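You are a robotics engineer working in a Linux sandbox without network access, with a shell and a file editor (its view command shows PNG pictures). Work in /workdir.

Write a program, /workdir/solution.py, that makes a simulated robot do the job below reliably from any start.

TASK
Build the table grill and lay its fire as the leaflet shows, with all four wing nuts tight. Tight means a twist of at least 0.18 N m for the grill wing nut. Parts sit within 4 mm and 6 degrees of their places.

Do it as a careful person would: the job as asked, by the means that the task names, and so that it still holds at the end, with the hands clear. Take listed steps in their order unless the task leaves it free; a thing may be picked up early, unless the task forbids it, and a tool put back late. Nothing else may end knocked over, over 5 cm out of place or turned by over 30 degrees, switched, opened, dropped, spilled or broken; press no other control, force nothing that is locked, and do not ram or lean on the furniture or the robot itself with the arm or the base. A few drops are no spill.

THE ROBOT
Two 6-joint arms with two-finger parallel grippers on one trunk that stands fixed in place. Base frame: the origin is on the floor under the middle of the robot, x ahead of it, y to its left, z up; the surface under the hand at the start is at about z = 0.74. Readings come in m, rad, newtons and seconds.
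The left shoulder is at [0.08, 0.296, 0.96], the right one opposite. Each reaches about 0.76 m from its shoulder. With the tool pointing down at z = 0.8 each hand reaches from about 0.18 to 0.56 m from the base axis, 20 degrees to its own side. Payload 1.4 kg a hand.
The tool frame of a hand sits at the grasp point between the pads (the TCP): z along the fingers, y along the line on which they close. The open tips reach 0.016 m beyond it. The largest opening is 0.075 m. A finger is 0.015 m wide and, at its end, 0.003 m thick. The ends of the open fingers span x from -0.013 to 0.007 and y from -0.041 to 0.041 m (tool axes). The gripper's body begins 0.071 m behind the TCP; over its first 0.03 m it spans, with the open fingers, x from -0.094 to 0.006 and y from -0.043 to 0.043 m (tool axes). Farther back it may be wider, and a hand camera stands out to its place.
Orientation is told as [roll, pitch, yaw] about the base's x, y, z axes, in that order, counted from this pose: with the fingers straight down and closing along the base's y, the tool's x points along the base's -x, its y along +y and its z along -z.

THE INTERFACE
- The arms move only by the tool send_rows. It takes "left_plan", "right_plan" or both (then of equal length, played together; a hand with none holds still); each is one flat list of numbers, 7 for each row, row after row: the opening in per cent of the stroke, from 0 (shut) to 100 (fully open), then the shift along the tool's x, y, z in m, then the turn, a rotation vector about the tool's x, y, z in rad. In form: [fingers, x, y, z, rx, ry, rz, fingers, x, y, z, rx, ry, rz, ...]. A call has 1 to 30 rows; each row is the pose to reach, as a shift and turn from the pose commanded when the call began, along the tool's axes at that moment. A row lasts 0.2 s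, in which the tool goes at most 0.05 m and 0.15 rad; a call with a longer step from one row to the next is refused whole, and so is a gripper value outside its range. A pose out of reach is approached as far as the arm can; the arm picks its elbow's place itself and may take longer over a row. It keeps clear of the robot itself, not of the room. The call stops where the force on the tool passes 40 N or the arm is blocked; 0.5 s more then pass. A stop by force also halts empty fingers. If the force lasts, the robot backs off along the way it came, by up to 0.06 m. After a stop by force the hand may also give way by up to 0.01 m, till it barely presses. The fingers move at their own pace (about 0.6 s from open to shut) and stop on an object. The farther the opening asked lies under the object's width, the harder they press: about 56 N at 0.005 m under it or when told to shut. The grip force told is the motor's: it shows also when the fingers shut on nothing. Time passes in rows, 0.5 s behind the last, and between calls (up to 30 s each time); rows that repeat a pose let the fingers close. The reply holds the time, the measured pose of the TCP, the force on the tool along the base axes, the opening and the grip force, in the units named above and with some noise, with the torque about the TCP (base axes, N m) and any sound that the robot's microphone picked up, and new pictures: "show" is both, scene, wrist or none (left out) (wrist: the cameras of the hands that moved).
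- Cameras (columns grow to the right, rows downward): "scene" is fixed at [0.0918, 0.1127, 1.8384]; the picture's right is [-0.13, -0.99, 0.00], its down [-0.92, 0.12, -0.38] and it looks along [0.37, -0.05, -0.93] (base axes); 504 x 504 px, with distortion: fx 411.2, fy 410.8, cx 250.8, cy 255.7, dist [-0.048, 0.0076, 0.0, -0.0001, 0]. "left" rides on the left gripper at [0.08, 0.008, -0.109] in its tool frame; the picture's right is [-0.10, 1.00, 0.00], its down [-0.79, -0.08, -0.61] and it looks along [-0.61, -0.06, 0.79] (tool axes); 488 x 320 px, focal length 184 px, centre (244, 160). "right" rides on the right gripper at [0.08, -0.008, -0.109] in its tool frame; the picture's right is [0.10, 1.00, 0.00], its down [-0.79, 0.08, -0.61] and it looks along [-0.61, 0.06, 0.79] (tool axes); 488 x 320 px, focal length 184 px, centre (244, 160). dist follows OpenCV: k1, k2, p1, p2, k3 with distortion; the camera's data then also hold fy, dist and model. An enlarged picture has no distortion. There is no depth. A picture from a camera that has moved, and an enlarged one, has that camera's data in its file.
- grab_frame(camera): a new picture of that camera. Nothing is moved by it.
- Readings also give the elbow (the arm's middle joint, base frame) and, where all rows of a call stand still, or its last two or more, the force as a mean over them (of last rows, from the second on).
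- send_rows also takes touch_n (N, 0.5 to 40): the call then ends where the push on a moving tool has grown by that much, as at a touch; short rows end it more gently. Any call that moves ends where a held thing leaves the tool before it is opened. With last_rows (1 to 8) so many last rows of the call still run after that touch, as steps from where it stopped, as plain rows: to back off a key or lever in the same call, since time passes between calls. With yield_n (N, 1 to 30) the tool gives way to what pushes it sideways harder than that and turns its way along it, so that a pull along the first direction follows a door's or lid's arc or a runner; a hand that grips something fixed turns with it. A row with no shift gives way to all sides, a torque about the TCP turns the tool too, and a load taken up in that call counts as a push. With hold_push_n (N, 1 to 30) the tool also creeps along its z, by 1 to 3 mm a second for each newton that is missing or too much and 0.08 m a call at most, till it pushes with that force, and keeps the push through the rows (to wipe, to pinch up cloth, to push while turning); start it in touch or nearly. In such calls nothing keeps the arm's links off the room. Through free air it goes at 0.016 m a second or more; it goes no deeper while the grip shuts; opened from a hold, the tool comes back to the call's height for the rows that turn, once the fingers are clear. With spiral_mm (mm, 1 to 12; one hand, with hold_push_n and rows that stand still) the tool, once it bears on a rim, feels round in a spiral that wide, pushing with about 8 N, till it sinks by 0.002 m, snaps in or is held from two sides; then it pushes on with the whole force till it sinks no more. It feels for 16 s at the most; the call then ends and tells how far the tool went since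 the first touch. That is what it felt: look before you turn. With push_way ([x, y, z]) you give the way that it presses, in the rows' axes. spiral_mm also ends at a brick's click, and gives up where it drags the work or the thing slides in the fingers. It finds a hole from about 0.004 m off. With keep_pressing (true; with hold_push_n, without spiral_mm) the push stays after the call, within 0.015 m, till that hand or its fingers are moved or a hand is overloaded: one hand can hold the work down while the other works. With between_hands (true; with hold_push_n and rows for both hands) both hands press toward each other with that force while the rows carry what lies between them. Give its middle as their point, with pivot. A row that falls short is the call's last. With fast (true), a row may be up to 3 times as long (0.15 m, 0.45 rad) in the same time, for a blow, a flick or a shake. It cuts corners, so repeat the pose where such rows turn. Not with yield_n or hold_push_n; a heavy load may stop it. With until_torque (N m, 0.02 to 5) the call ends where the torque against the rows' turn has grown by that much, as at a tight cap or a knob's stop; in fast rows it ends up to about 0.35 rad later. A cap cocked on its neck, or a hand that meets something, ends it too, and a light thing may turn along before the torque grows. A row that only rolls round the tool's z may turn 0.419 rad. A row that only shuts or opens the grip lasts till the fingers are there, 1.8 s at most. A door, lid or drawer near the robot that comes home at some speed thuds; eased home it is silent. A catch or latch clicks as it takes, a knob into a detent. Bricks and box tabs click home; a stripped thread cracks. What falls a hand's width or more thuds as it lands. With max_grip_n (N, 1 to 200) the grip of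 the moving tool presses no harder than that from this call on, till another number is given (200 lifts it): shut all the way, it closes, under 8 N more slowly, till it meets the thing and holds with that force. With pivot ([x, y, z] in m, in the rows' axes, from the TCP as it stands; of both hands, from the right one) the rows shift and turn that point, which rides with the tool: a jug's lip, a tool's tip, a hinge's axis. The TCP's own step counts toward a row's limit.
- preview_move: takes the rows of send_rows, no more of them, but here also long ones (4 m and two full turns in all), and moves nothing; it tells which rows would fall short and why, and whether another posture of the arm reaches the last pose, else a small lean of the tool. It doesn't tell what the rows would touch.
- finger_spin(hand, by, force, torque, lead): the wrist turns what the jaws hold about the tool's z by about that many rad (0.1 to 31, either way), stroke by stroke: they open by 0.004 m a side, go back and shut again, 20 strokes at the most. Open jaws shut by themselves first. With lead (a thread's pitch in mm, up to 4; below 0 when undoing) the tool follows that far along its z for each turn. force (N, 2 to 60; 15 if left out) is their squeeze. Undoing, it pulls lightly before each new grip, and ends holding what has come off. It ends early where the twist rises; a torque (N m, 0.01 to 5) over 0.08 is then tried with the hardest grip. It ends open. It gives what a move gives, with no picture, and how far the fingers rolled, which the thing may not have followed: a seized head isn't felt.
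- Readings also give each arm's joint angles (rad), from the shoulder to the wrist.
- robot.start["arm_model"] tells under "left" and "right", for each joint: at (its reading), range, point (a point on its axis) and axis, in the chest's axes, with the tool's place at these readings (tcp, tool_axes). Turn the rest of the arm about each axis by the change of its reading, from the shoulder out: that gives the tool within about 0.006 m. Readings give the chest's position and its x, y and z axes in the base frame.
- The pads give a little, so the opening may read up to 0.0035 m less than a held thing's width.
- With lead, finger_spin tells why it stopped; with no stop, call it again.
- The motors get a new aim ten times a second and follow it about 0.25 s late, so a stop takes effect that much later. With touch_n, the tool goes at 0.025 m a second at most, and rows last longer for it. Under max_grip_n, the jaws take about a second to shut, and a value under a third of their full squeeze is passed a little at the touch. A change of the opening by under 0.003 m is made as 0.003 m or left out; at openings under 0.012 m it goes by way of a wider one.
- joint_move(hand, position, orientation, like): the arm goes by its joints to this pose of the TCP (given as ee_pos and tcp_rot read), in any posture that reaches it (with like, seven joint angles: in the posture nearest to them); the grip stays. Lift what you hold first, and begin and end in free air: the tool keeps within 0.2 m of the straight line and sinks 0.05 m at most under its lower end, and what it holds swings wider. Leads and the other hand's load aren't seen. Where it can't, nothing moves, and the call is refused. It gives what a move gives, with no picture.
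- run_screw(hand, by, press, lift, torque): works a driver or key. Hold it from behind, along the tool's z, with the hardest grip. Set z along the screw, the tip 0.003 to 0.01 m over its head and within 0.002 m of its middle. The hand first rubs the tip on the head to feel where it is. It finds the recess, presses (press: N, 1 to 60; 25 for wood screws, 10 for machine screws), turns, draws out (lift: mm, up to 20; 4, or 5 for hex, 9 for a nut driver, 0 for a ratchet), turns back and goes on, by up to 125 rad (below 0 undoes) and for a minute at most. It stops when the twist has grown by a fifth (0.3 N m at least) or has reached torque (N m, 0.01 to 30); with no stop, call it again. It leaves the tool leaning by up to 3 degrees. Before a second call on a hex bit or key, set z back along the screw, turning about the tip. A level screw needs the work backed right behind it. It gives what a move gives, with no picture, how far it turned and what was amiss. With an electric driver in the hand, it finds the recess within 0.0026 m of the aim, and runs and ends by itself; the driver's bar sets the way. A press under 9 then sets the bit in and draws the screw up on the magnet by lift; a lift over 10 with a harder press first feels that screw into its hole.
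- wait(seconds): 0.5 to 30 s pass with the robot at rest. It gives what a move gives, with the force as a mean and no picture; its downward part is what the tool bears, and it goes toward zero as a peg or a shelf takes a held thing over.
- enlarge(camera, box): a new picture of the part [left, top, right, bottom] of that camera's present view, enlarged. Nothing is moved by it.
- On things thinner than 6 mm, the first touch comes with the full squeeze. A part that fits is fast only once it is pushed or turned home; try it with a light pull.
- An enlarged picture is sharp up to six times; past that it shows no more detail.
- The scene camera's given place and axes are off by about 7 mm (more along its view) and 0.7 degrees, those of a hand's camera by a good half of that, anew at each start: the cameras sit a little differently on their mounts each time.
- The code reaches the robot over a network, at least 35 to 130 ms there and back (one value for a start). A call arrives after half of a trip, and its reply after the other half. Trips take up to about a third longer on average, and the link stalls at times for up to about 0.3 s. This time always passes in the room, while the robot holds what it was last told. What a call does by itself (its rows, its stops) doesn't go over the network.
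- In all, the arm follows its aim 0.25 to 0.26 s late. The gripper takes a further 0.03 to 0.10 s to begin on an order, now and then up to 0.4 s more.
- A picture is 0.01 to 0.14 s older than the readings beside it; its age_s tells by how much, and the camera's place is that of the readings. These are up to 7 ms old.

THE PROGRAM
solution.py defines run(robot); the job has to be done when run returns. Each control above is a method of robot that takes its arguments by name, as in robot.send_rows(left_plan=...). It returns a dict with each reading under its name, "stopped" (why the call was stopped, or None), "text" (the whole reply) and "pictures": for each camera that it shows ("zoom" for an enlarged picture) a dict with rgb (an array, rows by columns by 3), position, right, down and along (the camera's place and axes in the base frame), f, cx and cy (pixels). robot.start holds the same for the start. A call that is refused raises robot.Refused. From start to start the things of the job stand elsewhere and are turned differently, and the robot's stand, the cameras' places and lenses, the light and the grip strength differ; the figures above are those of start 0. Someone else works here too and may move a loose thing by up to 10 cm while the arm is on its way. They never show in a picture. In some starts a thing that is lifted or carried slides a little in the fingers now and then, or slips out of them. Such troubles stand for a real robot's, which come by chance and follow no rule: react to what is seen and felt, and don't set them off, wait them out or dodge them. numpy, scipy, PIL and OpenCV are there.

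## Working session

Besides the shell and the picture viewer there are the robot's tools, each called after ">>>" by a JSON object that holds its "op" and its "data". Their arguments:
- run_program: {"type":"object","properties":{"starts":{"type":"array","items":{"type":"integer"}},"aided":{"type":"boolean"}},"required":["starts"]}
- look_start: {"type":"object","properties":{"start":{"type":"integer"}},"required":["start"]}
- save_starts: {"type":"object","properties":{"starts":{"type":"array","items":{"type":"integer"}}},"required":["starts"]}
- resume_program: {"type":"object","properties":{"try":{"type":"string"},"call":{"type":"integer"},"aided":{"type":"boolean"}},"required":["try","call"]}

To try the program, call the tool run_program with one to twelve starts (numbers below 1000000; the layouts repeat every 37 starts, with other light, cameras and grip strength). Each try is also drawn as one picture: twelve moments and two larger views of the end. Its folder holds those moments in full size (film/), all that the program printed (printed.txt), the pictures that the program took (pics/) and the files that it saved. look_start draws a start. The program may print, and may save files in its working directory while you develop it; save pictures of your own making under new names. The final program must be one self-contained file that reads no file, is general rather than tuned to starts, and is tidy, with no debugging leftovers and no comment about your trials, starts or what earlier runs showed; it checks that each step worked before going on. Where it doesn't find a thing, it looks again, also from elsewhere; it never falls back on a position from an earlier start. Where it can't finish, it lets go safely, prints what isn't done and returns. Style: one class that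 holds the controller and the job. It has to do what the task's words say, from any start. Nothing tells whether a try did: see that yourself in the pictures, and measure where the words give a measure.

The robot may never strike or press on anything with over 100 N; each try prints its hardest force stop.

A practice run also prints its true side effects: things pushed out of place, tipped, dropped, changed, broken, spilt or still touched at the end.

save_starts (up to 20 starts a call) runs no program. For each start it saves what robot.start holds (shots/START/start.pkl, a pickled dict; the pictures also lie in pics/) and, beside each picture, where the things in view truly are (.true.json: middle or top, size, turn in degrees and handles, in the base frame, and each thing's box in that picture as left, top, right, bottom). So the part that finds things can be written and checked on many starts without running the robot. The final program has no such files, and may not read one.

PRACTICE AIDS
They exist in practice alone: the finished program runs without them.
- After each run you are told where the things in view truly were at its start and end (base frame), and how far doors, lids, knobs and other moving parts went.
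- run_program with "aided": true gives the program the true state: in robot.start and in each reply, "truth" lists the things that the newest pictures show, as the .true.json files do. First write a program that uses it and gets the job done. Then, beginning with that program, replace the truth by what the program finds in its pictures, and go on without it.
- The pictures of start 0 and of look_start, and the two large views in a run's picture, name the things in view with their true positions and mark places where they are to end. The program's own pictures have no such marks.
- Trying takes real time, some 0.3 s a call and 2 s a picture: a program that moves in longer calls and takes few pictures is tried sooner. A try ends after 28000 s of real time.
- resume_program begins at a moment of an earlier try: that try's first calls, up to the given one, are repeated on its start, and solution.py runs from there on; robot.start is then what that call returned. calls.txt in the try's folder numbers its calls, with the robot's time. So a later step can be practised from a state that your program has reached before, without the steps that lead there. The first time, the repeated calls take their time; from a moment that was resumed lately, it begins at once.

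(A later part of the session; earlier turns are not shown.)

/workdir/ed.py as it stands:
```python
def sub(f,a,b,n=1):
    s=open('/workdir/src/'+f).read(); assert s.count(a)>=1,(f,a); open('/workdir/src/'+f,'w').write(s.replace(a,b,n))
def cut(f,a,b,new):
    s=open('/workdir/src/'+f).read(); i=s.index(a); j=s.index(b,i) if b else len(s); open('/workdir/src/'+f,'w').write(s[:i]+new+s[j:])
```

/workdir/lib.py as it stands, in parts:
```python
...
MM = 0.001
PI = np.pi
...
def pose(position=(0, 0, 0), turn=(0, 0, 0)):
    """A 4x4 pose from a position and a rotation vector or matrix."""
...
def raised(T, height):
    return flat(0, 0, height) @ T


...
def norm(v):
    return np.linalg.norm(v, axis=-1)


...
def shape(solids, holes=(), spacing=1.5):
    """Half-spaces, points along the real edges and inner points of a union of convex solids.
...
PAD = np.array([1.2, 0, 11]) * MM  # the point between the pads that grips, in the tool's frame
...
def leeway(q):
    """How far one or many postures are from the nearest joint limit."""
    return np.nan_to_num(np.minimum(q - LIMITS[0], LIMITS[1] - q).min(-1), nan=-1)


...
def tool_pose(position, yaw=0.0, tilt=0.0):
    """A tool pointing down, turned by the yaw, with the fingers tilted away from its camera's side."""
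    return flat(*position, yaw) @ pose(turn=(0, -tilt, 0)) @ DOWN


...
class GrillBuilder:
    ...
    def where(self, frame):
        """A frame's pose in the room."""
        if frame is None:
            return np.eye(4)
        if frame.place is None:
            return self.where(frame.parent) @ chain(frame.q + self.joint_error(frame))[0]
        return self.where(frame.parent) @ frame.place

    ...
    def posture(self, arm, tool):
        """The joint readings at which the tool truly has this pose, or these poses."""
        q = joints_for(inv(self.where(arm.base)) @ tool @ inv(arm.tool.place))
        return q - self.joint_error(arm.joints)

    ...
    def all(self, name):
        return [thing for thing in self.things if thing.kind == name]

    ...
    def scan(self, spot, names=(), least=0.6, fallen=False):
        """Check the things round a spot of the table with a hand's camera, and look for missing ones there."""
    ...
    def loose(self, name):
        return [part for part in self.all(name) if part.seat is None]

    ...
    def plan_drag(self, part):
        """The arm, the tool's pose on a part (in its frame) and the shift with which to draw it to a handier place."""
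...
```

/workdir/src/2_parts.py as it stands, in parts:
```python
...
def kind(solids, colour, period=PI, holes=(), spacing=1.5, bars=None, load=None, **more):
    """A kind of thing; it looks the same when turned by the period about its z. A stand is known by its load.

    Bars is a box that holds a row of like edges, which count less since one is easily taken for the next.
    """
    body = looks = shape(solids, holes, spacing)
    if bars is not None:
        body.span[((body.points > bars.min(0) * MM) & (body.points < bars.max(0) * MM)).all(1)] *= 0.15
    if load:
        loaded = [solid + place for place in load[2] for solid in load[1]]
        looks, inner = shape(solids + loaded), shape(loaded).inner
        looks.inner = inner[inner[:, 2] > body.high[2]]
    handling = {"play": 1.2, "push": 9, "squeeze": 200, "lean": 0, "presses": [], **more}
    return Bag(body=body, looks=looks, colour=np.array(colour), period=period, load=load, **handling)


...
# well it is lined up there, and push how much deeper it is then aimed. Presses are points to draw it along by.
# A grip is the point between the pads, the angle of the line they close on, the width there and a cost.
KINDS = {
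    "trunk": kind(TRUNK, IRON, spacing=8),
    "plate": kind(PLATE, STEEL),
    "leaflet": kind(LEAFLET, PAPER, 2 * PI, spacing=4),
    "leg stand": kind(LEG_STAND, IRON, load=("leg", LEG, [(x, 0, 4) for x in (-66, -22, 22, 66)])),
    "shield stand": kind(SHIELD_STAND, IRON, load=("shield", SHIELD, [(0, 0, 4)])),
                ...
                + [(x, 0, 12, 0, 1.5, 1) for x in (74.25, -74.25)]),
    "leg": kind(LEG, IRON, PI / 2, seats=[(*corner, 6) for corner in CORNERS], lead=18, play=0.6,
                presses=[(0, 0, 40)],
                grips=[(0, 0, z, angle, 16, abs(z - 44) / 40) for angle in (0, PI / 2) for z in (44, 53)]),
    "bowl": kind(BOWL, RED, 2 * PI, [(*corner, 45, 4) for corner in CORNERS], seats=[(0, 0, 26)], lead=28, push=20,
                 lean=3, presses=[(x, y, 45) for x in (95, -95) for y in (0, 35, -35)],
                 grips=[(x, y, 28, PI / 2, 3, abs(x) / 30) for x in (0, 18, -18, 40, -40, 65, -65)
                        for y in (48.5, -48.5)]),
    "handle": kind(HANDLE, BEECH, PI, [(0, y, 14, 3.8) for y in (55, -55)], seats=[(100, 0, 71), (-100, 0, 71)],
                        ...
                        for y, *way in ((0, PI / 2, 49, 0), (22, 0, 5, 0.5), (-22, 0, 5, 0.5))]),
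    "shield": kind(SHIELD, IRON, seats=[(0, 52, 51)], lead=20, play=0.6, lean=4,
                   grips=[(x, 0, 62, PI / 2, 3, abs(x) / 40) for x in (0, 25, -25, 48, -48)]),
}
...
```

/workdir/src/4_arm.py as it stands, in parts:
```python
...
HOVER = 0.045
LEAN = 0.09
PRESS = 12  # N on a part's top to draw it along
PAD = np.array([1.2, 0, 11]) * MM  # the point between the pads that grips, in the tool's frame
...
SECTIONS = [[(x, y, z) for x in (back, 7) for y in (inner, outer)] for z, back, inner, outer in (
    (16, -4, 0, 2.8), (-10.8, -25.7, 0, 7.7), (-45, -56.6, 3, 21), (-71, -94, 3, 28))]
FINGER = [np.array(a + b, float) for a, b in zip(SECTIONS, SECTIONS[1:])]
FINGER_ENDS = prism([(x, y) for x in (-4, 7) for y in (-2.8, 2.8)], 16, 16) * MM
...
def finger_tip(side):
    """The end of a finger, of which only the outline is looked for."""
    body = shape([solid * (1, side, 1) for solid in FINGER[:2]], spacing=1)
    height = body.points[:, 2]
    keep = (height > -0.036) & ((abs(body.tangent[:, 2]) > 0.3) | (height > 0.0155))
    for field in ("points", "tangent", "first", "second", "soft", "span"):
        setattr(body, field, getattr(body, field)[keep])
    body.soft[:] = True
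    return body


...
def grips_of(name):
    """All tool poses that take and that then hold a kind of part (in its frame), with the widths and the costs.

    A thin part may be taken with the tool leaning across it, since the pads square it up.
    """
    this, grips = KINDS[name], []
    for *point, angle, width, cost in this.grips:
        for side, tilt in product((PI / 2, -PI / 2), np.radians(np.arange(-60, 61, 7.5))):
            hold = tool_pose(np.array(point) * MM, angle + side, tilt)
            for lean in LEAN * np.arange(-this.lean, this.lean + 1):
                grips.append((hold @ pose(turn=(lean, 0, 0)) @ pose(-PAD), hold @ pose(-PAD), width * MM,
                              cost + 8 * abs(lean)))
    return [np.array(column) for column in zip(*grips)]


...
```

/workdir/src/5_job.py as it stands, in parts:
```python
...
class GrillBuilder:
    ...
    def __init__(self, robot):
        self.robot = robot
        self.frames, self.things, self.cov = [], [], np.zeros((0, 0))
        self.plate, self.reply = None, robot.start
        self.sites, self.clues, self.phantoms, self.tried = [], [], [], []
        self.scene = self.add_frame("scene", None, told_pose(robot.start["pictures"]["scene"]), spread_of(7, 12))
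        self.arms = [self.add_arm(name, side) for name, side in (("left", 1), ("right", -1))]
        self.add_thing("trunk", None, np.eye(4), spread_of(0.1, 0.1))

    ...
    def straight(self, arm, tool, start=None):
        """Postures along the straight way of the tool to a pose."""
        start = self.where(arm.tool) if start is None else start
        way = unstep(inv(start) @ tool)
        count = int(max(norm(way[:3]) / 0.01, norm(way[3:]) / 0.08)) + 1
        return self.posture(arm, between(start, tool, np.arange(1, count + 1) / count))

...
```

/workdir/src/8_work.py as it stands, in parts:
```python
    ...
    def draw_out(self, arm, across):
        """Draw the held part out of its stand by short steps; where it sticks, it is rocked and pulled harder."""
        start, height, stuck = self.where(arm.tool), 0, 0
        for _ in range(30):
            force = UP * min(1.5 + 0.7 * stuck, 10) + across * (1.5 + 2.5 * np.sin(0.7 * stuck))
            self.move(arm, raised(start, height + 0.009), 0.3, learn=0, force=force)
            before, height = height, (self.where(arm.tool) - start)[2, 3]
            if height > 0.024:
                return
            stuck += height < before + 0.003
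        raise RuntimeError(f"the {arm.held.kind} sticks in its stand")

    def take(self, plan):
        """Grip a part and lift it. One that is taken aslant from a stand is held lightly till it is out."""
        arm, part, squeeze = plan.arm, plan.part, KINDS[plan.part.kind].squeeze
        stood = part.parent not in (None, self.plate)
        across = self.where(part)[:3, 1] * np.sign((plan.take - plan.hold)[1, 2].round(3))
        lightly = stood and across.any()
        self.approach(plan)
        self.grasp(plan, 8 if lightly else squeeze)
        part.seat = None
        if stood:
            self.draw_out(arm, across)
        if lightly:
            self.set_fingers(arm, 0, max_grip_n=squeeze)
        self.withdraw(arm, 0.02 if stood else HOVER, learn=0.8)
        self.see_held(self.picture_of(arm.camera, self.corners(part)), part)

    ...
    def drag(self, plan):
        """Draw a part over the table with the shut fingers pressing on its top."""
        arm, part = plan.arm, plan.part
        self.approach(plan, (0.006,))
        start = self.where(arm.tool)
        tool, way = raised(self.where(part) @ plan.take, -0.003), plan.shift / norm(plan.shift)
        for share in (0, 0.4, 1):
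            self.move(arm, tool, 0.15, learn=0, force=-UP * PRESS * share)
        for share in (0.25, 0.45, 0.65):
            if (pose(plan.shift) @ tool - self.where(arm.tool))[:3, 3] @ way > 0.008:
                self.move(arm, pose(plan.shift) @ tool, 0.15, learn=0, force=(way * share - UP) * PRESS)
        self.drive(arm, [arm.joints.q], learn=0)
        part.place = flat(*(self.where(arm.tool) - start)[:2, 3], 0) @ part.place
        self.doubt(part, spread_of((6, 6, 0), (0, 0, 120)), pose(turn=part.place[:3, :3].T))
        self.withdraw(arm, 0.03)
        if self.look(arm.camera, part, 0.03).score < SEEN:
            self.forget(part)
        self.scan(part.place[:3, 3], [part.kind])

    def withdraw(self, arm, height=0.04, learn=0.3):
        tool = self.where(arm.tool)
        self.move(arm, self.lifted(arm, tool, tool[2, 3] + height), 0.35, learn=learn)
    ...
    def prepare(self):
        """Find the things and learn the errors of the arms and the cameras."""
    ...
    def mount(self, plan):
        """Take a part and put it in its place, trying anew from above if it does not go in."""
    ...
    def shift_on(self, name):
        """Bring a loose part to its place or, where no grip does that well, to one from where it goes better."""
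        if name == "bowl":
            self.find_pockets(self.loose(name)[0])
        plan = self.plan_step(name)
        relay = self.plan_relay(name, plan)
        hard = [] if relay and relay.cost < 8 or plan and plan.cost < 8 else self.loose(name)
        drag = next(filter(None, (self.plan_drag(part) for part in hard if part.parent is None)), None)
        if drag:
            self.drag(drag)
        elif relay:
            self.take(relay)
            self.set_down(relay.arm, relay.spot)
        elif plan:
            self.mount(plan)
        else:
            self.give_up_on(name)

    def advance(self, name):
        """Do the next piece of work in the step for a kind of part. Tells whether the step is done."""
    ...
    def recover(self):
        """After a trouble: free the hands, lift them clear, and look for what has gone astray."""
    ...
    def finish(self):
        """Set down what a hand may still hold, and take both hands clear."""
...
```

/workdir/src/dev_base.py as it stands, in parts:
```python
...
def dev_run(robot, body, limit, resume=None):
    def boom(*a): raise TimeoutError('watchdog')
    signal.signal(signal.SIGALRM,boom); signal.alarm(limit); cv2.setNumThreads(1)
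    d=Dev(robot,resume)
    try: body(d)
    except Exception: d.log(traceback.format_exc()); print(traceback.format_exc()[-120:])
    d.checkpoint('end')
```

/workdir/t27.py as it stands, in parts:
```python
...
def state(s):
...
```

```bash
cd /workdir; ls runs | tail -8; cat L.sh lg.sh; for r in runs/043*; do echo "== $r"; grep -E "PLAN|forced|bottom|held|Error" $r/log.txt | cut -c1-170 | head -22; done
```

```text
039_start8
040_start0
041_start0
042_start0
043_start0
043_start6
043_start7
043_start8
#!/bin/bash
awk -v a=$2 -v b=$3 '$1+0>=a && $1+0<=b' /workdir/runs/$1/log.txt | sed 's/  */ /g; s/\[ /[/g' | cut -c1-${W:-160}
#!/bin/bash
# lg.sh run [pattern] : compact log
grep -v "   see " runs/$1/log.txt | sed 's/  */ /g; s/\[ /[/g' | cut -c1-${W:-150}
== runs/043_start0
71 94s PLAN shield 17 left cost 3.3 seat [ 0. 52.] pad [ 0.  0. 62.] tilt -22 yaws 91 91 23 23 lean 0.09 from [584.   -4.8]
87 110s   forced [1.5 0.  1.5] z 820.5 off [ 3.2  1.5 -2.2] F [-1.1, -0.1, -5.1] w 3.6
88 111s   forced [1.5 0.  1.5] z 827.5 off [ 2.7 -0.2 -2. ] F [-1.7, 0.2, -3.9] w 3.4
89 113s   forced [1.5 0.  1.5] z 845.1 off [ 8.8 -1.8  8.5] F [-0.7, 0.7, -2.7] w 2.9
93 115s   held [ -0.1   0.2  -1.6   6.7 -58.9   7.9] w2.3
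93 115s bottom [792.2 792.6 789.6 790. ] w 2.3 
== runs/043_start6
88 146s PLAN shield 17 left cost 7.6 seat [ 0. 52.] pad [-25.   0.  62.] tilt -23 yaws 90 90 23 23 lean 0.36 from [626.9 -10.5]
    show(s,plan); super().take(plan); s.log('  held',unstep(pose(-PAD)@plan.part.place@plan.hold@pose(PAD))*1000,'w%.1f'%(plan.arm.width*1000))
    raise RuntimeError(f"the {arm.name} hand does not get into place")
RuntimeError: the left hand does not get into place
== runs/043_start7
74 100s PLAN shield 17 right cost 4.5 seat [ 0. 52.] pad [-25.   0.  62.] tilt -30 yaws -90 -70 23 23 lean -0.09 from [ 583.4 -110.3]
84 113s   forced [1.5 0.  1.5] z 815.3 off [ 1.3 -1.3 -7.4] F [-1.6, 0.5, -5.3] w 3.5
85 114s   forced [3.1 0.  2.2] z 820.8 off [ 2.2 -1.3 -3.4] F [-4.2, -0.7, -3.6] w 3.5
86 116s   forced [3.1 0.  2.2] z 828.6 off [ 1.8 -1.4 -1.3] F [5.2, 1.8, -4.2] w 3.5
87 117s   forced [3.1 0.  2.2] z 848.8 off [11.1  0.5 11.3] F [0.0, 0.1, -3.2] w 2.9
90 119s   held [ 0.   0.   0.3 -0.5 -5.8  5.3] w2.3
90 119s bottom [793.7 794.3 790.7 791.2] w 2.3 
== runs/043_start8
72 108s PLAN shield 17 right cost 10.5 seat [ -0. -52.] pad [48.  0. 62.] tilt 38 yaws 90 82 23 23 lean 0.27 from [627.8 -51.6]
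85 123s   forced [ 1.5 -0.   1.5] z 815.8 off [ 1.1 -1.1 -7.7] F [-6.1, -1.0, -5.6] w 7.2
86 124s   forced [ 3.1 -0.   2.2] z 818.4 off [ 1.5 -0.6 -6.4] F [-2.1, -0.5, -4.6] w 7.0
87 126s   forced [ 4.  -0.   2.9] z 825.3 off [ 0.5 -0.3 -2.1] F [-8.4, -3.2, -3.2] w 6.3
88 128s   forced [ 4.  -0.   2.9] z 831.6 off [ 2.1 -0.4 -2.7] F [2.1, 1.4, -3.8] w 6.7
    show(s,plan); super().take(plan); s.log('  held',unstep(pose(-PAD)@plan.part.place@plan.hold@pose(PAD))*1000,'w%.1f'%(plan.arm.width*1000))
    raise RuntimeError(f"the {part.kind} slipped out of the fingers")
RuntimeError: the shield slipped out of the fingers
```

```bash
cd /workdir; cat t27.py; cat ld.py; cat ed.py; cat mk.py
```

```text
# offline planner on layouts
from lib import *
import pickle,sys,time,os
np.set_printoptions(precision=0,suppress=True,linewidth=200)
def state(s):
    class R: start=pickle.load(open(f'shots/{s}/start.pkl','rb')); Refused=KeyError
    g=GrillBuilder(R); L=pickle.load(open(f'lay/{s}.pkl','rb'))
    ls=[T for k,T in L if k=='leg stand'][0]
    L=[(k,T) for k,T in L if k!='shield stand' and (k!='nut' or T[0,3]<.66)]+[('shield stand',flat(ls[0,3],ls[1,3]-.172,TABLE,PI/2))]
    for k,T in L:
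        t=g.add_thing(k,None,T,np.zeros(6)); g.sites.append(T[:2,3])
        if KINDS[k].load:
            for sp in KINDS[k].load[2]: g.add_thing(KINDS[k].load[0],t,pose(np.array(sp)*MM),np.zeros(6))
    g.plate=g.all('plate')[0]
    return g
if __name__=='__main__':
  only=os.environ.get('ONLY')
  for s in map(int,sys.argv[1:]):
    g=state(s); S=f'{s}:'; t0=time.time()
    for n in ORDER:
        S+=' '+n[:3]
        for k in range(len(KINDS[n].seats)):
            if not g.loose(n): S+=' ?'; continue
            p=None
            for _ in range(7 if not only or n in only else 0):
                p=g.plan_step(n); r=g.plan_relay(n,p)
                hard=[] if r and r.cost<8 or p and p.cost<8 else g.loose(n)
                d=[x for x in (g.plan_drag(q) for q in hard if q.parent is None) if x]
                if r and not d: S+=' R%.0f'%r.cost+'^'*int(r.spot[2,3]>.75); r.part.parent=None; r.part.place=r.spot; continue
                if not d: break
                d=d[0]; S+=' D%s%s'%(d.shift[:2]*1000,'%.0f'%np.degrees(np.arccos(-(d.part.place@d.take)[2,2]))); d.part.place=pose(d.shift)@d.part.place
            if not p:
                part=g.loose(n)[0]; seat=g.seats(n)[0][0]
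                if not only or n in only: S+=' NONE'+str(g.where(part)[:2,3]*1000)
            else:
                part,seat=p.part,p.seat; S+=' %.0f'%p.cost; l=abs(rotvec(inv(p.hold)@p.take)[0])
                if l>.01: S+='L%.0f'%(l/LEAN)
            if n=='bowl' and (g.where(g.plate)@seat)[0,1]<0: S+='(near)'
            part.parent=g.plate; part.place=seat.copy(); part.seat=seat
    print(S,'%.0fs'%(time.time()-t0),flush=True)
import sys,pickle; sys.path.insert(0,'/workdir')
import importlib, numpy as np, subprocess
subprocess.run(['python3','/workdir/mk.py'],capture_output=True)
import lib
from lib import *
np.set_printoptions(precision=1,suppress=True,linewidth=200)
def load(run,n):
    st,n,start=pickle.load(open(f'/workdir/runs/{run}/ck/{n}.pkl','rb'))
    g=GrillBuilder.__new__(GrillBuilder); g.__dict__.update(st); g.robot=Bag(start=start)
    for f in g.frames:
        if hasattr(f,'kind'): f.body=KINDS[f.kind].body
    return g
def sub(f,a,b,n=1):
    s=open('/workdir/src/'+f).read(); assert s.count(a)>=1,(f,a); open('/workdir/src/'+f,'w').write(s.replace(a,b,n))
def cut(f,a,b,new):
    s=open('/workdir/src/'+f).read(); i=s.index(a); j=s.index(b,i) if b else len(s); open('/workdir/src/'+f,'w').write(s[:i]+new+s[j:])
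import sys,glob
# mk.py [dev tail] -> solution.py ; always writes lib.py (no tail) for offline use
src='\n\n'.join(open(f).read() for f in sorted(glob.glob('/workdir/src/[0-9]_*.py')))
open('/workdir/lib.py','w').write(src)
if len(sys.argv)>1:
    tail=''.join('\n\n'+open('/workdir/src/'+f+'.py').read() for f in sys.argv[1:] if f!='final')
    open('/workdir/solution.py','w').write(src+tail)
```

```bash
cd /workdir; python3 mk.py; cat > t34.py <<'E'
from t27 import *
import signal; signal.alarm(200)
rows=[]
for s in range(25):
    g=state(s); sh=g.where(g.all('shield')[0]); rows.append((sh[0,3],s,sh[1,3],g.plate.place[:2,3],g))
rows.sort(key=lambda r:-r[0])
for x,s,y,p,g in rows[:13]:
    sh=g.where(g.all('shield')[0]); S=''
    for tilt in (-75,-60,-45,-30,0,30,45,60,75):
        best=9
        for arm,gx,side,lean in product(g.arms,(0,25,-25),(PI/2,-PI/2),np.arange(-.5,.51,.02)):
            T=sh@tool_pose(np.array((gx,0,64))*MM,PI/2+side,np.radians(tilt))@pose(turn=(lean,0,0))@pose(-PAD)
            if abs(lean)<best and leeway(g.posture(arm,np.array([T,raised(T,.03)]))).min()>.02: best=abs(lean)
        S+=' %d:%.2f'%(tilt,best)
    print(s,'%.0f %.0f'%(x*1000,y*1000),p*1000,'leaflet %.0f'%(g.all('leaflet')[0].place[0,3]*1000) if g.all('leaflet') else '',S)
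E
python3 t34.py; tail -3 runs/043_start8/calls.log | cut -c1-300
```

```text
6 635 -7 [509.  73.] leaflet 744  -75:9.00 -60:9.00 -45:0.18 -30:0.24 0:0.44 30:0.38 45:0.26 60:0.14 75:0.06
8 635 -57 [491.  65.] leaflet 719  -75:9.00 -60:0.12 -45:0.16 -30:0.20 0:0.36 30:0.30 45:0.22 60:0.14 75:0.06
10 635 -57 [511.  14.] leaflet 790  -75:9.00 -60:0.12 -45:0.16 -30:0.20 0:0.36 30:0.30 45:0.22 60:0.14 75:0.06
17 635 93 [493. 180.] leaflet 724  -75:0.12 -60:0.12 -45:0.16 -30:0.20 0:0.32 30:0.26 45:0.20 60:0.14 75:0.06
0 585 -7 [464.  54.] leaflet 711  -75:0.04 -60:0.00 -45:0.00 -30:0.04 0:0.24 30:0.16 45:0.06 60:0.00 75:0.00
2 585 43 [476. 143.] leaflet 734  -75:0.00 -60:0.00 -45:0.00 -30:0.02 0:0.20 30:0.12 45:0.04 60:0.00 75:0.00
7 585 -107 [443. -34.] leaflet 666  -75:0.00 -60:0.00 -45:0.00 -30:0.00 0:0.12 30:0.06 45:0.02 60:0.00 75:0.00
13 585 43 [450. 153.] leaflet 695  -75:0.00 -60:0.00 -45:0.00 -30:0.02 0:0.20 30:0.12 45:0.04 60:0.00 75:0.00
15 585 -57 [457.  40.] leaflet 718  -75:0.00 -60:0.00 -45:0.00 -30:0.02 0:0.18 30:0.10 45:0.02 60:0.00 75:0.00
16 585 -7 [431.  71.] leaflet 637  -75:0.04 -60:0.00 -45:0.00 -30:0.04 0:0.26 30:0.16 45:0.06 60:0.00 75:0.00
21 585 43 [427. 122.] leaflet 646  -75:0.00 -60:0.00 -45:0.00 -30:0.02 0:0.20 30:0.12 45:0.04 60:0.00 75:0.00
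1 535 43 [400. 121.] leaflet 675  -75:0.00 -60:0.00 -45:0.00 -30:0.00 0:0.00 30:0.00 45:0.00 60:0.00 75:0.00
3 535 -57 [364.  94.] leaflet 616  -75:0.00 -60:0.00 -45:0.00 -30:0.00 0:0.00 30:0.00 45:0.00 60:0.00 75:0.00
87 126.4 send_rows {'right_plan': 3} None [-8.4, -3.2, -3.2] [0.01, 0.16, 0.29] 0.0063 10.6 ["right joints allow a turn about the tool's z of: [0.524, -0.873]"]
88 128.2 send_rows {'right_plan': 3} None [2.1, 1.4, -3.8] [-0.16, 0.23, 0.22] 0.0067 11.5 ["right joints allow a turn about the tool's z of: [0.524, -0.873]"]
89 130.1 send_rows {'right_plan': 3} stopped in row 3 (right hand): the held thing left the tool; the commanded pose is now the measured one [-1.1, 0.0, 0.3] [0.04, 0.03, 0.04] 0.0 18.5 ["right joints allow a turn about the tool's z of: [0.524, -0.873]", 'stopped in row 3 (right hand): the held thin
```

```bash
cd /workdir; cp -r src /tmp/src_bak_2200; cat > /tmp/e1.py <<'E'
import sys; sys.path.insert(0,'/workdir')
from ed import *
sub('2_parts.py','''"squeeze": 200, "lean": 0, "presses": [], **more}''','''"squeeze": 200, "presses": [], "grips": [], "aslant": [], **more}''')
sub('2_parts.py','''# A grip is the point between the pads, the angle of the line they close on, the width there and a cost.
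''','''# A grip is the point between the pads, the angle of the line they close on, the width there and a cost;
# those listed as aslant may be taken with the tool leaning across the part, since the pads square it up.
''')
sub('2_parts.py','''                 lean=3, presses=[(x, y, 45) for x in (95, -95) for y in (0, 35, -35)],
                 grips=[(x, y, 28, PI / 2, 3, abs(x) / 30) for x in (0, 18, -18, 40, -40, 65, -65)
                        for y in (48.5, -48.5)]),''','''                 presses=[(x, y, 45) for x in (95, -95) for y in (0, 35, -35)],
                 aslant=[(x, y, 28, PI / 2, 3, abs(x) / 30) for x in (0, 18, -18, 40, -40, 65, -65)
                         for y in (48.5, -48.5)]),''')
sub('2_parts.py','''play=0.6, lean=4,
                   grips=[(x, 0, 62, PI / 2, 3, abs(x) / 40) for x in (0, 25, -25, 48, -48)]),''','''play=0.6,
                   grips=[(x, 0, 62, PI / 2, 3, abs(x) / 40) for x in (0, 20, -20, 40, -40)],
                   aslant=[(x, 0, 64, PI / 2, 3, 2) for x in (53, -53)]),''')
cut('4_arm.py','''    """All tool poses that take and that then hold''','''                grips.append(''','''    """All tool poses that take and that then hold a kind of part (in its frame), with the widths and the costs."""
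    this, grips = KINDS[name], []
    for grip in this.grips + this.aslant:
        *point, angle, width, cost = grip
        for side, tilt in product((PI / 2, -PI / 2), np.radians(np.arange(-60, 61, 7.5))):
            hold = tool_pose(np.array(point) * MM, angle + side, tilt)
            for lean in LEANS if grip in this.aslant else [0]:
''')
sub('4_arm.py','cost + 8 * abs(lean)))','cost + (40 if name == "shield" else 8) * abs(lean)))')
sub('4_arm.py','LEAN = 0.09\n','LEANS = np.arange(-3, 4) * 0.09\n')
sub('4_arm.py','''FINGER = [np.array(a + b, float) for a, b in zip(SECTIONS, SECTIONS[1:])]''','''FINGER = [np.vstack(SECTIONS[:2]), np.vstack(SECTIONS[1:])]''')
sub('4_arm.py','''shape([solid * (1, side, 1) for solid in FINGER[:2]], spacing=1)''','''shape([np.vstack(SECTIONS[i:i + 2]) * (1, side, 1) for i in (0, 1)], spacing=1)''')
sub('8_work.py','UP * min(1.5 + 0.7 * stuck, 10) + across * (1.5 + 2.5 * np.sin(0.7 * stuck))','UP * min(2 + 0.8 * stuck, 12) + across * (1.2 + 1.6 * np.sin(0.7 * stuck))')
sub('8_work.py','8 if lightly else squeeze','14 if lightly else squeeze')
E
python3 /tmp/e1.py; python3 mk.py; sed -i "s#S+='L%.0f'%(l/LEAN)#S+='L%.0f'%(l/.09)\n                if n=='shield': S+=' x%.0f t%.0f'%(apply(p.hold,PAD)[0]*1000,np.degrees(np.arcsin(-p.hold[2,0])))#" t27.py; ONLY=shield timeout 500 python3 t27.py $(seq 0 24) | sed 's/pan leg bow//; s/han nut gra log lig rac//'
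```

```text
0:   shi 6 x20 t-45 0s
1:   shi 1 x0 t-7 0s
2:   shi 5 x20 t-37 0s
3:   shi 3 x-20 t23 0s
4:   shi 1 x0 t-15 0s
5:  han nut ? gra log lig rac shi 0 x0 t8 0s
6:   shi 16L2 x-53 t-45 0s
7:   shi 4 x0 t-37 0s
8:   shi 20L3 x-53 t38 0s
9:   shi 1 x0 t-7 0s
10:   shi 14L2 x-53 t-45 0s
11:   shi 1 x-20 t15 0s
12:   shi 3 x-20 t23 0s
13:   shi 5 x40 t-37 0s
14:  han nut ? ? gra log lig rac shi 0 x0 t-7 0s
15:   shi 5 x0 t-37 0s
16:   shi 6 x20 t-45 0s
17: (near)  shi 14L3 x53 t-15 0s
18:   shi 1 x0 t-7 0s
19:   shi 1 x0 t-7 0s
20:   shi 1 x-20 t15 0s
21:   shi 4 x20 t-37 0s
22:   shi 1 x0 t-15 0s
23:   shi 3 x-40 t15 0s
24:  han nut ? ? gra log lig rac shi 3 x-40 t23 0s
```

```bash
cd /workdir; cat > /tmp/e2.py <<'E'
import sys; sys.path.insert(0,'/workdir')
from ed import *
sub('2_parts.py','"squeeze": 200, "presses"','"squeeze": 200, "toll": 8, "presses"')
sub('2_parts.py','''# those listed as aslant may be taken with the tool leaning across the part, since the pads square it up.''','''# those listed as aslant may lean across the part, at a toll for each rad, since the pads square it up.''')
sub('2_parts.py','''seats=[(0, 52, 51)], lead=20, play=0.6,''','''seats=[(0, 52, 51)], lead=20, play=0.6, toll=40,''')
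sub('4_arm.py','(40 if name == "shield" else 8) * abs(lean)','this.toll * abs(lean)')
sub('5_job.py','self.plate, self.reply = None, robot.start','self.plate, self.reply, self.drags = None, robot.start, 0')
sub('8_work.py','''        hard = [] if relay and relay.cost < 8 or plan and plan.cost < 8 else self.loose(name)
        drag = next(filter(None, (self.plan_drag(part) for part in hard if part.parent is None)), None)
        if drag:
            self.drag(drag)''','''        handy = any(way.cost < 14 - 6 * self.where(way.part)[2, 2] + 3 * self.drags for way in (plan, relay) if way)
        hard = [part for part in self.loose(name) if part.parent is None and not handy]
        drag = next(filter(None, map(self.plan_drag, hard)), None)
        if drag:
            self.drags += 1
            self.drag(drag)''')
sub('8_work.py','''            self.mount(plan)
''','''            self.mount(plan)
            self.drags = 0
''')
sub('8_work.py','''        start = self.where(arm.tool)
        tool, way =''','''        start, before = self.where(arm.tool), part.place
        tool, way =''')
sub('8_work.py','''        self.scan(part.place[:3, 3], [part.kind])
''','''        self.scan(part.place[:3, 3], [part.kind])
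        if (part.place - before)[:3, 3] @ way < 0.25 * norm(plan.shift):
            raise RuntimeError(f"the {part.kind} does not follow the fingers")
''')
E
python3 /tmp/e2.py; cat > src/dev_x10.py <<'E'
def steps(d,names):
    for name in names:
        troubled=False
        for _ in range(14):
            try:
                if troubled: d.recover()
                troubled=False
                if d.advance(name): break
            except (RuntimeError,ValueError,d.robot.Refused) as e: troubled=True
def ghost_plan(d):
    real=d.plan_step
    def plan_step(name):
        if name!='shield': return real(name)
        keep=[]
        for k in ('handle','nut','rack'):
            for p,s in zip(d.all(k),KINDS[k].seats): keep.append((p,p.parent,p.place)); p.parent,p.place=d.plate,pose(np.array(s)*MM)
        plan=real(name)
        for p,pa,pl in keep: p.parent,p.place=pa,pl
        return plan
    d.plan_step=plan_step
def body(d):
    d.most=4; d.prepare(); ghost_plan(d); steps(d,['leg','bowl','shield']); d.finish()
def run(robot): dev_run(robot,body,3000)
E
python3 mk.py dev_base dev_show dev_x10; python3 -c "import solution"
```

```text
(no output)
```

>>> {"op": "run_program", "data": {"starts": [6,8,10,17,16]}}

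```text
start 6: the program ran to its end; ended at 698 s after 646 calls; force stops 0; side effects: none; picture: runs/044_start6/film.png
truly, at the start (base frame, m): grill foot plate middle [0.509, 0.073, 0.752], turned -89.0 degrees; ash pan middle [0.483, 0.395, 0.748], turned -172.0 degrees; grill leg middle [0.635, 0.231, 0.789], turned -90.0 degrees; grill leg middle [0.635, 0.187, 0.789], turned -90.0 degrees; grill leg middle [0.635, 0.143, 0.789], turned -90.0 degrees; grill leg middle [0.635, 0.099, 0.789], turned -90.0 degrees; fire bowl middle [0.714, 0.438, 0.762], turned 20.0 degrees; grill handle middle [0.413, 0.226, 0.747], turned -89.0 degrees; grill handle middle [0.374, 0.04, 0.747], turned 0.0 degrees; charcoal grate middle [0.596, -0.209, 0.747], turned 86.0 degrees; charcoal log middle [0.361, -0.347, 0.754], turned -94.0 degrees; charcoal log middle [0.669, -0.333, 0.754], turned 112.0 degrees; charcoal log middle [0.339, -0.252, 0.754], turned -31.0 degrees; wood-wool firelighter middle [0.521, -0.364, 0.755], turned -179.0 degrees; wood-wool firelighter middle [0.327, -0.016, 0.755], turned 34.0 degrees; cooking rack middle [0.458, -0.202, 0.759], turned -97.0 degrees
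truly, at the end (base frame, m): grill foot plate middle [0.509, 0.073, 0.752], turned -89.0 degrees; ash pan middle [0.448, 0.387, 0.748], turned -163.0 degrees; grill leg middle [0.563, 0.173, 0.791], turned 1.0 degrees; grill leg middle [0.565, -0.027, 0.791], turned -89.0 degrees; grill leg middle [0.453, 0.172, 0.791], turned 1.0 degrees; grill leg middle [0.455, -0.028, 0.791], turned -90.0 degrees; fire bowl middle [0.51, 0.072, 0.788], turned -89.0 degrees; grill handle middle [0.413, 0.226, 0.747], turned -89.0 degrees; grill handle middle [0.374, 0.04, 0.747], turned 0.0 degrees; charcoal grate middle [0.596, -0.209, 0.747], turned 86.0 degrees; charcoal log middle [0.361, -0.347, 0.754], turned -94.0 degrees; charcoal log middle [0.669, -0.333, 0.754], turned 112.0 degrees; charcoal log middle [0.339, -0.252, 0.754], turned -31.0 degrees; wood-wool firelighter middle [0.521, -0.364, 0.755], turned -179.0 degrees; wood-wool firelighter middle [0.327, -0.016, 0.755], turned 34.0 degrees; cooking rack middle [0.458, -0.202, 0.759], turned -97.0 degrees
any troubles')
                                 ^^^^^^^^^^^^^^^^^^^^^^^^^^^^^^^^^^^^^^^
TimeoutError: too many troubles

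start 8: the program ran to its end; ended at 928 s after 1139 calls; force stops 0; side effects: none; picture: runs/044_start8/film.png
truly, at the start (base frame, m): grill foot plate middle [0.491, 0.065, 0.752], turned -98.0 degrees; ash pan middle [0.378, 0.516, 0.748], turned -111.0 degrees; grill leg middle [0.635, 0.181, 0.789], turned -90.0 degrees; grill leg middle [0.635, 0.137, 0.789], turned -90.0 degrees; grill leg middle [0.635, 0.093, 0.789], turned -90.0 degrees; grill leg middle [0.635, 0.049, 0.789], turned -90.0 degrees; fire bowl middle [0.547, 0.343, 0.762], turned -94.0 degrees; grill handle middle [0.326, -0.107, 0.747], turned 9.0 degrees; grill handle middle [0.464, -0.118, 0.747], turned 94.0 degrees; charcoal grate middle [0.657, -0.25, 0.747], turned -117.0 degrees; charcoal log middle [0.335, -0.415, 0.754], turned 76.0 degrees; charcoal log middle [0.578, -0.393, 0.754], turned -43.0 degrees; charcoal log middle [0.411, -0.411, 0.754], turned -172.0 degrees; wood-wool firelighter middle [0.321, -0.31, 0.755], turned 145.0 degrees; wood-wool firelighter middle [0.496, -0.368, 0.755], turned 125.0 degrees; cooking rack middle [0.418, -0.252, 0.759], turned 92.0 degrees
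truly, at the end (base frame, m): grill foot plate middle [0.491, 0.065, 0.752], turned -98.0 degrees; ash pan middle [0.378, 0.516, 0.748], turned -111.0 degrees; grill leg middle [0.45, 0.171, 0.791], turned -8.0 degrees; grill leg middle [0.423, -0.027, 0.791], turned -98.0 degrees; fire bowl middle [0.491, 0.066, 0.788], turned -97.0 degrees; grill handle middle [0.324, -0.111, 0.747], turned 13.0 degrees; grill handle middle [0.464, -0.118, 0.747], turned 94.0 degrees; charcoal grate middle [0.657, -0.25, 0.747], turned -117.0 degrees; charcoal log middle [0.335, -0.415, 0.754], turned 76.0 degrees; charcoal log middle [0.578, -0.393, 0.754], turned -43.0 degrees; charcoal log middle [0.411, -0.411, 0.754], turned -172.0 degrees; wood-wool firelighter middle [0.321, -0.31, 0.755], turned 145.0 degrees; wood-wool firelighter middle [0.496, -0.368, 0.755], turned 125.0 degrees; cooking rack middle [0.418, -0.252, 0.759], turned 92.0 degrees; wind shield middle [0.287, 0.062, 0.741], turned -53.0 degrees; grill wing nut middle [0.308, 0.242, 0.749], turned 57.0 degrees
any troubles')
                                 ^^^^^^^^^^^^^^^^^^^^^^^^^^^^^^^^^^^^^^^
TimeoutError: too many troubles

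start 10: the program ran to its end; ended at 604 s after 639 calls; force stops 3, the hardest at 40 N; side effects: none; picture: runs/044_start10/film.png
truly, at the start (base frame, m): grill foot plate middle [0.511, 0.014, 0.752], turned -89.0 degrees; ash pan middle [0.403, 0.351, 0.748], turned -97.0 degrees; grill leg middle [0.635, 0.181, 0.789], turned -90.0 degrees; grill leg middle [0.635, 0.137, 0.789], turned -90.0 degrees; grill leg middle [0.635, 0.093, 0.789], turned -90.0 degrees; grill leg middle [0.635, 0.049, 0.789], turned -90.0 degrees; fire bowl middle [0.659, 0.378, 0.762], turned 161.0 degrees; grill handle middle [0.378, 0.011, 0.747], turned -165.0 degrees; grill handle middle [0.307, -0.156, 0.747], turned -6.0 degrees; charcoal grate middle [0.662, -0.258, 0.747], turned -111.0 degrees; charcoal log middle [0.345, -0.488, 0.754], turned 77.0 degrees; charcoal log middle [0.538, -0.39, 0.754], turned -100.0 degrees; charcoal log middle [0.567, -0.473, 0.754], turned -146.0 degrees; wood-wool firelighter middle [0.352, -0.305, 0.755], turned -46.0 degrees; wood-wool firelighter middle [0.472, -0.45, 0.755], turned -62.0 degrees; cooking rack middle [0.488, -0.225, 0.759], turned -63.0 degrees
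truly, at the end (base frame, m): grill foot plate middle [0.511, 0.014, 0.752], turned -89.0 degrees; ash pan middle [0.403, 0.351, 0.748], turned -97.0 degrees; grill leg middle [0.568, -0.085, 0.791], turned -179.0 degrees; grill leg middle [0.564, 0.115, 0.791], turned 1.0 degrees; grill leg middle [0.458, -0.087, 0.791], turned -179.0 degrees; grill leg middle [0.454, 0.113, 0.791], turned -179.0 degrees; fire bowl middle [0.511, 0.013, 0.788], turned -89.0 degrees; grill handle middle [0.378, 0.011, 0.747], turned -165.0 degrees; grill handle middle [0.307, -0.156, 0.747], turned -6.0 degrees; charcoal grate middle [0.662, -0.258, 0.747], turned -111.0 degrees; charcoal log middle [0.345, -0.488, 0.754], turned 77.0 degrees; charcoal log middle [0.538, -0.39, 0.754], turned -100.0 degrees; charcoal log middle [0.567, -0.473, 0.754], turned -146.0 degrees; wood-wool firelighter middle [0.344, -0.386, 0.755], turned -53.0 degrees; wood-wool firelighter middle [0.472, -0.45, 0.755], turned -62.0 degrees; cooking rack middle [0.488, -0.225, 0.759], turned -63.0 degrees
any troubles')
                                 ^^^^^^^^^^^^^^^^^^^^^^^^^^^^^^^^^^^^^^^
TimeoutError: too many troubles

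start 17: the program ran to its end; ended at 677 s after 727 calls; force stops 1, the hardest at 40 N; side effects: none; picture: runs/044_start17/film.png
truly, at the start (base frame, m): grill foot plate middle [0.493, 0.18, 0.752], turned -96.0 degrees; ash pan middle [0.465, 0.609, 0.748], turned -82.0 degrees; grill leg middle [0.635, 0.331, 0.789], turned -90.0 degrees; grill leg middle [0.635, 0.287, 0.789], turned -90.0 degrees; grill leg middle [0.635, 0.243, 0.789], turned -90.0 degrees; grill leg middle [0.635, 0.199, 0.789], turned -90.0 degrees; fire bowl middle [0.753, 0.56, 0.762], turned 51.0 degrees; grill handle middle [0.418, 0.359, 0.747], turned -112.0 degrees; grill handle middle [0.347, 0.166, 0.747], turned -24.0 degrees; charcoal grate middle [0.79, -0.172, 0.747], turned -80.0 degrees; charcoal log middle [0.5, -0.353, 0.754], turned 32.0 degrees; charcoal log middle [0.42, -0.199, 0.754], turned -26.0 degrees; charcoal log middle [0.521, -0.207, 0.754], turned -174.0 degrees; wood-wool firelighter middle [0.498, -0.275, 0.755], turned 8.0 degrees; wood-wool firelighter middle [0.35, 0.067, 0.755], turned 180.0 degrees; cooking rack middle [0.527, -0.057, 0.759], turned 73.0 degrees
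truly, at the end (base frame, m): grill foot plate middle [0.493, 0.18, 0.752], turned -96.0 degrees; ash pan middle [0.465, 0.609, 0.748], turned -82.0 degrees; grill leg middle [0.538, 0.076, 0.791], turned 84.0 degrees; grill leg middle [0.449, 0.286, 0.791], turned -6.0 degrees; grill leg middle [0.558, 0.275, 0.791], turned -6.0 degrees; grill leg middle [0.429, 0.087, 0.791], turned 174.0 degrees; fire bowl middle [0.493, 0.182, 0.788], turned -96.0 degrees; grill handle middle [0.418, 0.359, 0.747], turned -112.0 degrees; grill handle middle [0.347, 0.166, 0.747], turned -24.0 degrees; charcoal grate middle [0.79, -0.172, 0.747], turned -80.0 degrees; charcoal log middle [0.5, -0.353, 0.754], turned 32.0 degrees; charcoal log middle [0.42, -0.199, 0.754], turned -26.0 degrees; charcoal log middle [0.521, -0.207, 0.754], turned -174.0 degrees; wood-wool firelighter middle [0.498, -0.275, 0.755], turned 8.0 degrees; wood-wool firelighter middle [0.35, 0.067, 0.755], turned 180.0 degrees; cooking rack middle [0.527, -0.057, 0.759], turned 73.0 degrees
any troubles')
                                 ^^^^^^^^^^^^^^^^^^^^^^^^^^^^^^^^^^^^^^^
TimeoutError: too many troubles

start 16: the program ran to its end; ended at 470 s after 619 calls; force stops 0; side effects: none; picture: runs/044_start16/film.png
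truly, at the start (base frame, m): grill foot plate middle [0.431, 0.071, 0.752], turned -86.0 degrees; ash pan middle [0.385, 0.446, 0.748], turned -112.0 degrees; grill leg middle [0.585, 0.231, 0.789], turned -90.0 degrees; grill leg middle [0.585, 0.187, 0.789], turned -90.0 degrees; grill leg middle [0.585, 0.143, 0.789], turned -90.0 degrees; grill leg middle [0.585, 0.099, 0.789], turned -90.0 degrees; fire bowl middle [0.637, 0.445, 0.762], turned -167.0 degrees; grill handle middle [0.295, 0.27, 0.747], turned 171.0 degrees; grill handle middle [0.281, -0.014, 0.747], turned 12.0 degrees; charcoal grate middle [0.674, -0.275, 0.747], turned -11.0 degrees; charcoal log middle [0.534, -0.164, 0.754], turned 18.0 degrees; charcoal log middle [0.647, -0.379, 0.754], turned -158.0 degrees; charcoal log middle [0.485, -0.363, 0.754], turned -168.0 degrees; wood-wool firelighter middle [0.387, -0.287, 0.755], turned -124.0 degrees; wood-wool firelighter middle [0.282, -0.222, 0.755], turned -43.0 degrees; cooking rack middle [0.412, -0.154, 0.759], turned 96.0 degrees
truly, at the end (base frame, m): grill foot plate middle [0.431, 0.071, 0.752], turned -86.0 degrees; ash pan middle [0.377, 0.447, 0.748], turned -118.0 degrees; grill leg middle [0.493, -0.025, 0.791], turned -86.0 degrees; grill leg middle [0.383, -0.032, 0.791], turned -86.0 degrees; grill leg middle [0.48, 0.175, 0.791], turned -176.0 degrees; grill leg middle [0.37, 0.167, 0.791], turned -176.0 degrees; fire bowl middle [0.432, 0.071, 0.788], turned -86.0 degrees; grill handle middle [0.295, 0.27, 0.747], turned 171.0 degrees; grill handle middle [0.288, -0.113, 0.747], turned 11.0 degrees; charcoal grate middle [0.674, -0.275, 0.747], turned -11.0 degrees; charcoal log middle [0.534, -0.164, 0.754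], turned 18.0 degrees; charcoal log middle [0.647, -0.379, 0.754], turned -158.0 degrees; charcoal log middle [0.485, -0.363, 0.754], turned -168.0 degrees; wood-wool firelighter middle [0.387, -0.287, 0.755], turned -124.0 degrees; wood-wool firelighter middle [0.282, -0.222, 0.755], turned -43.0 degrees; cooking rack middle [0.412, -0.154, 0.759], turned 96.0 degrees
```

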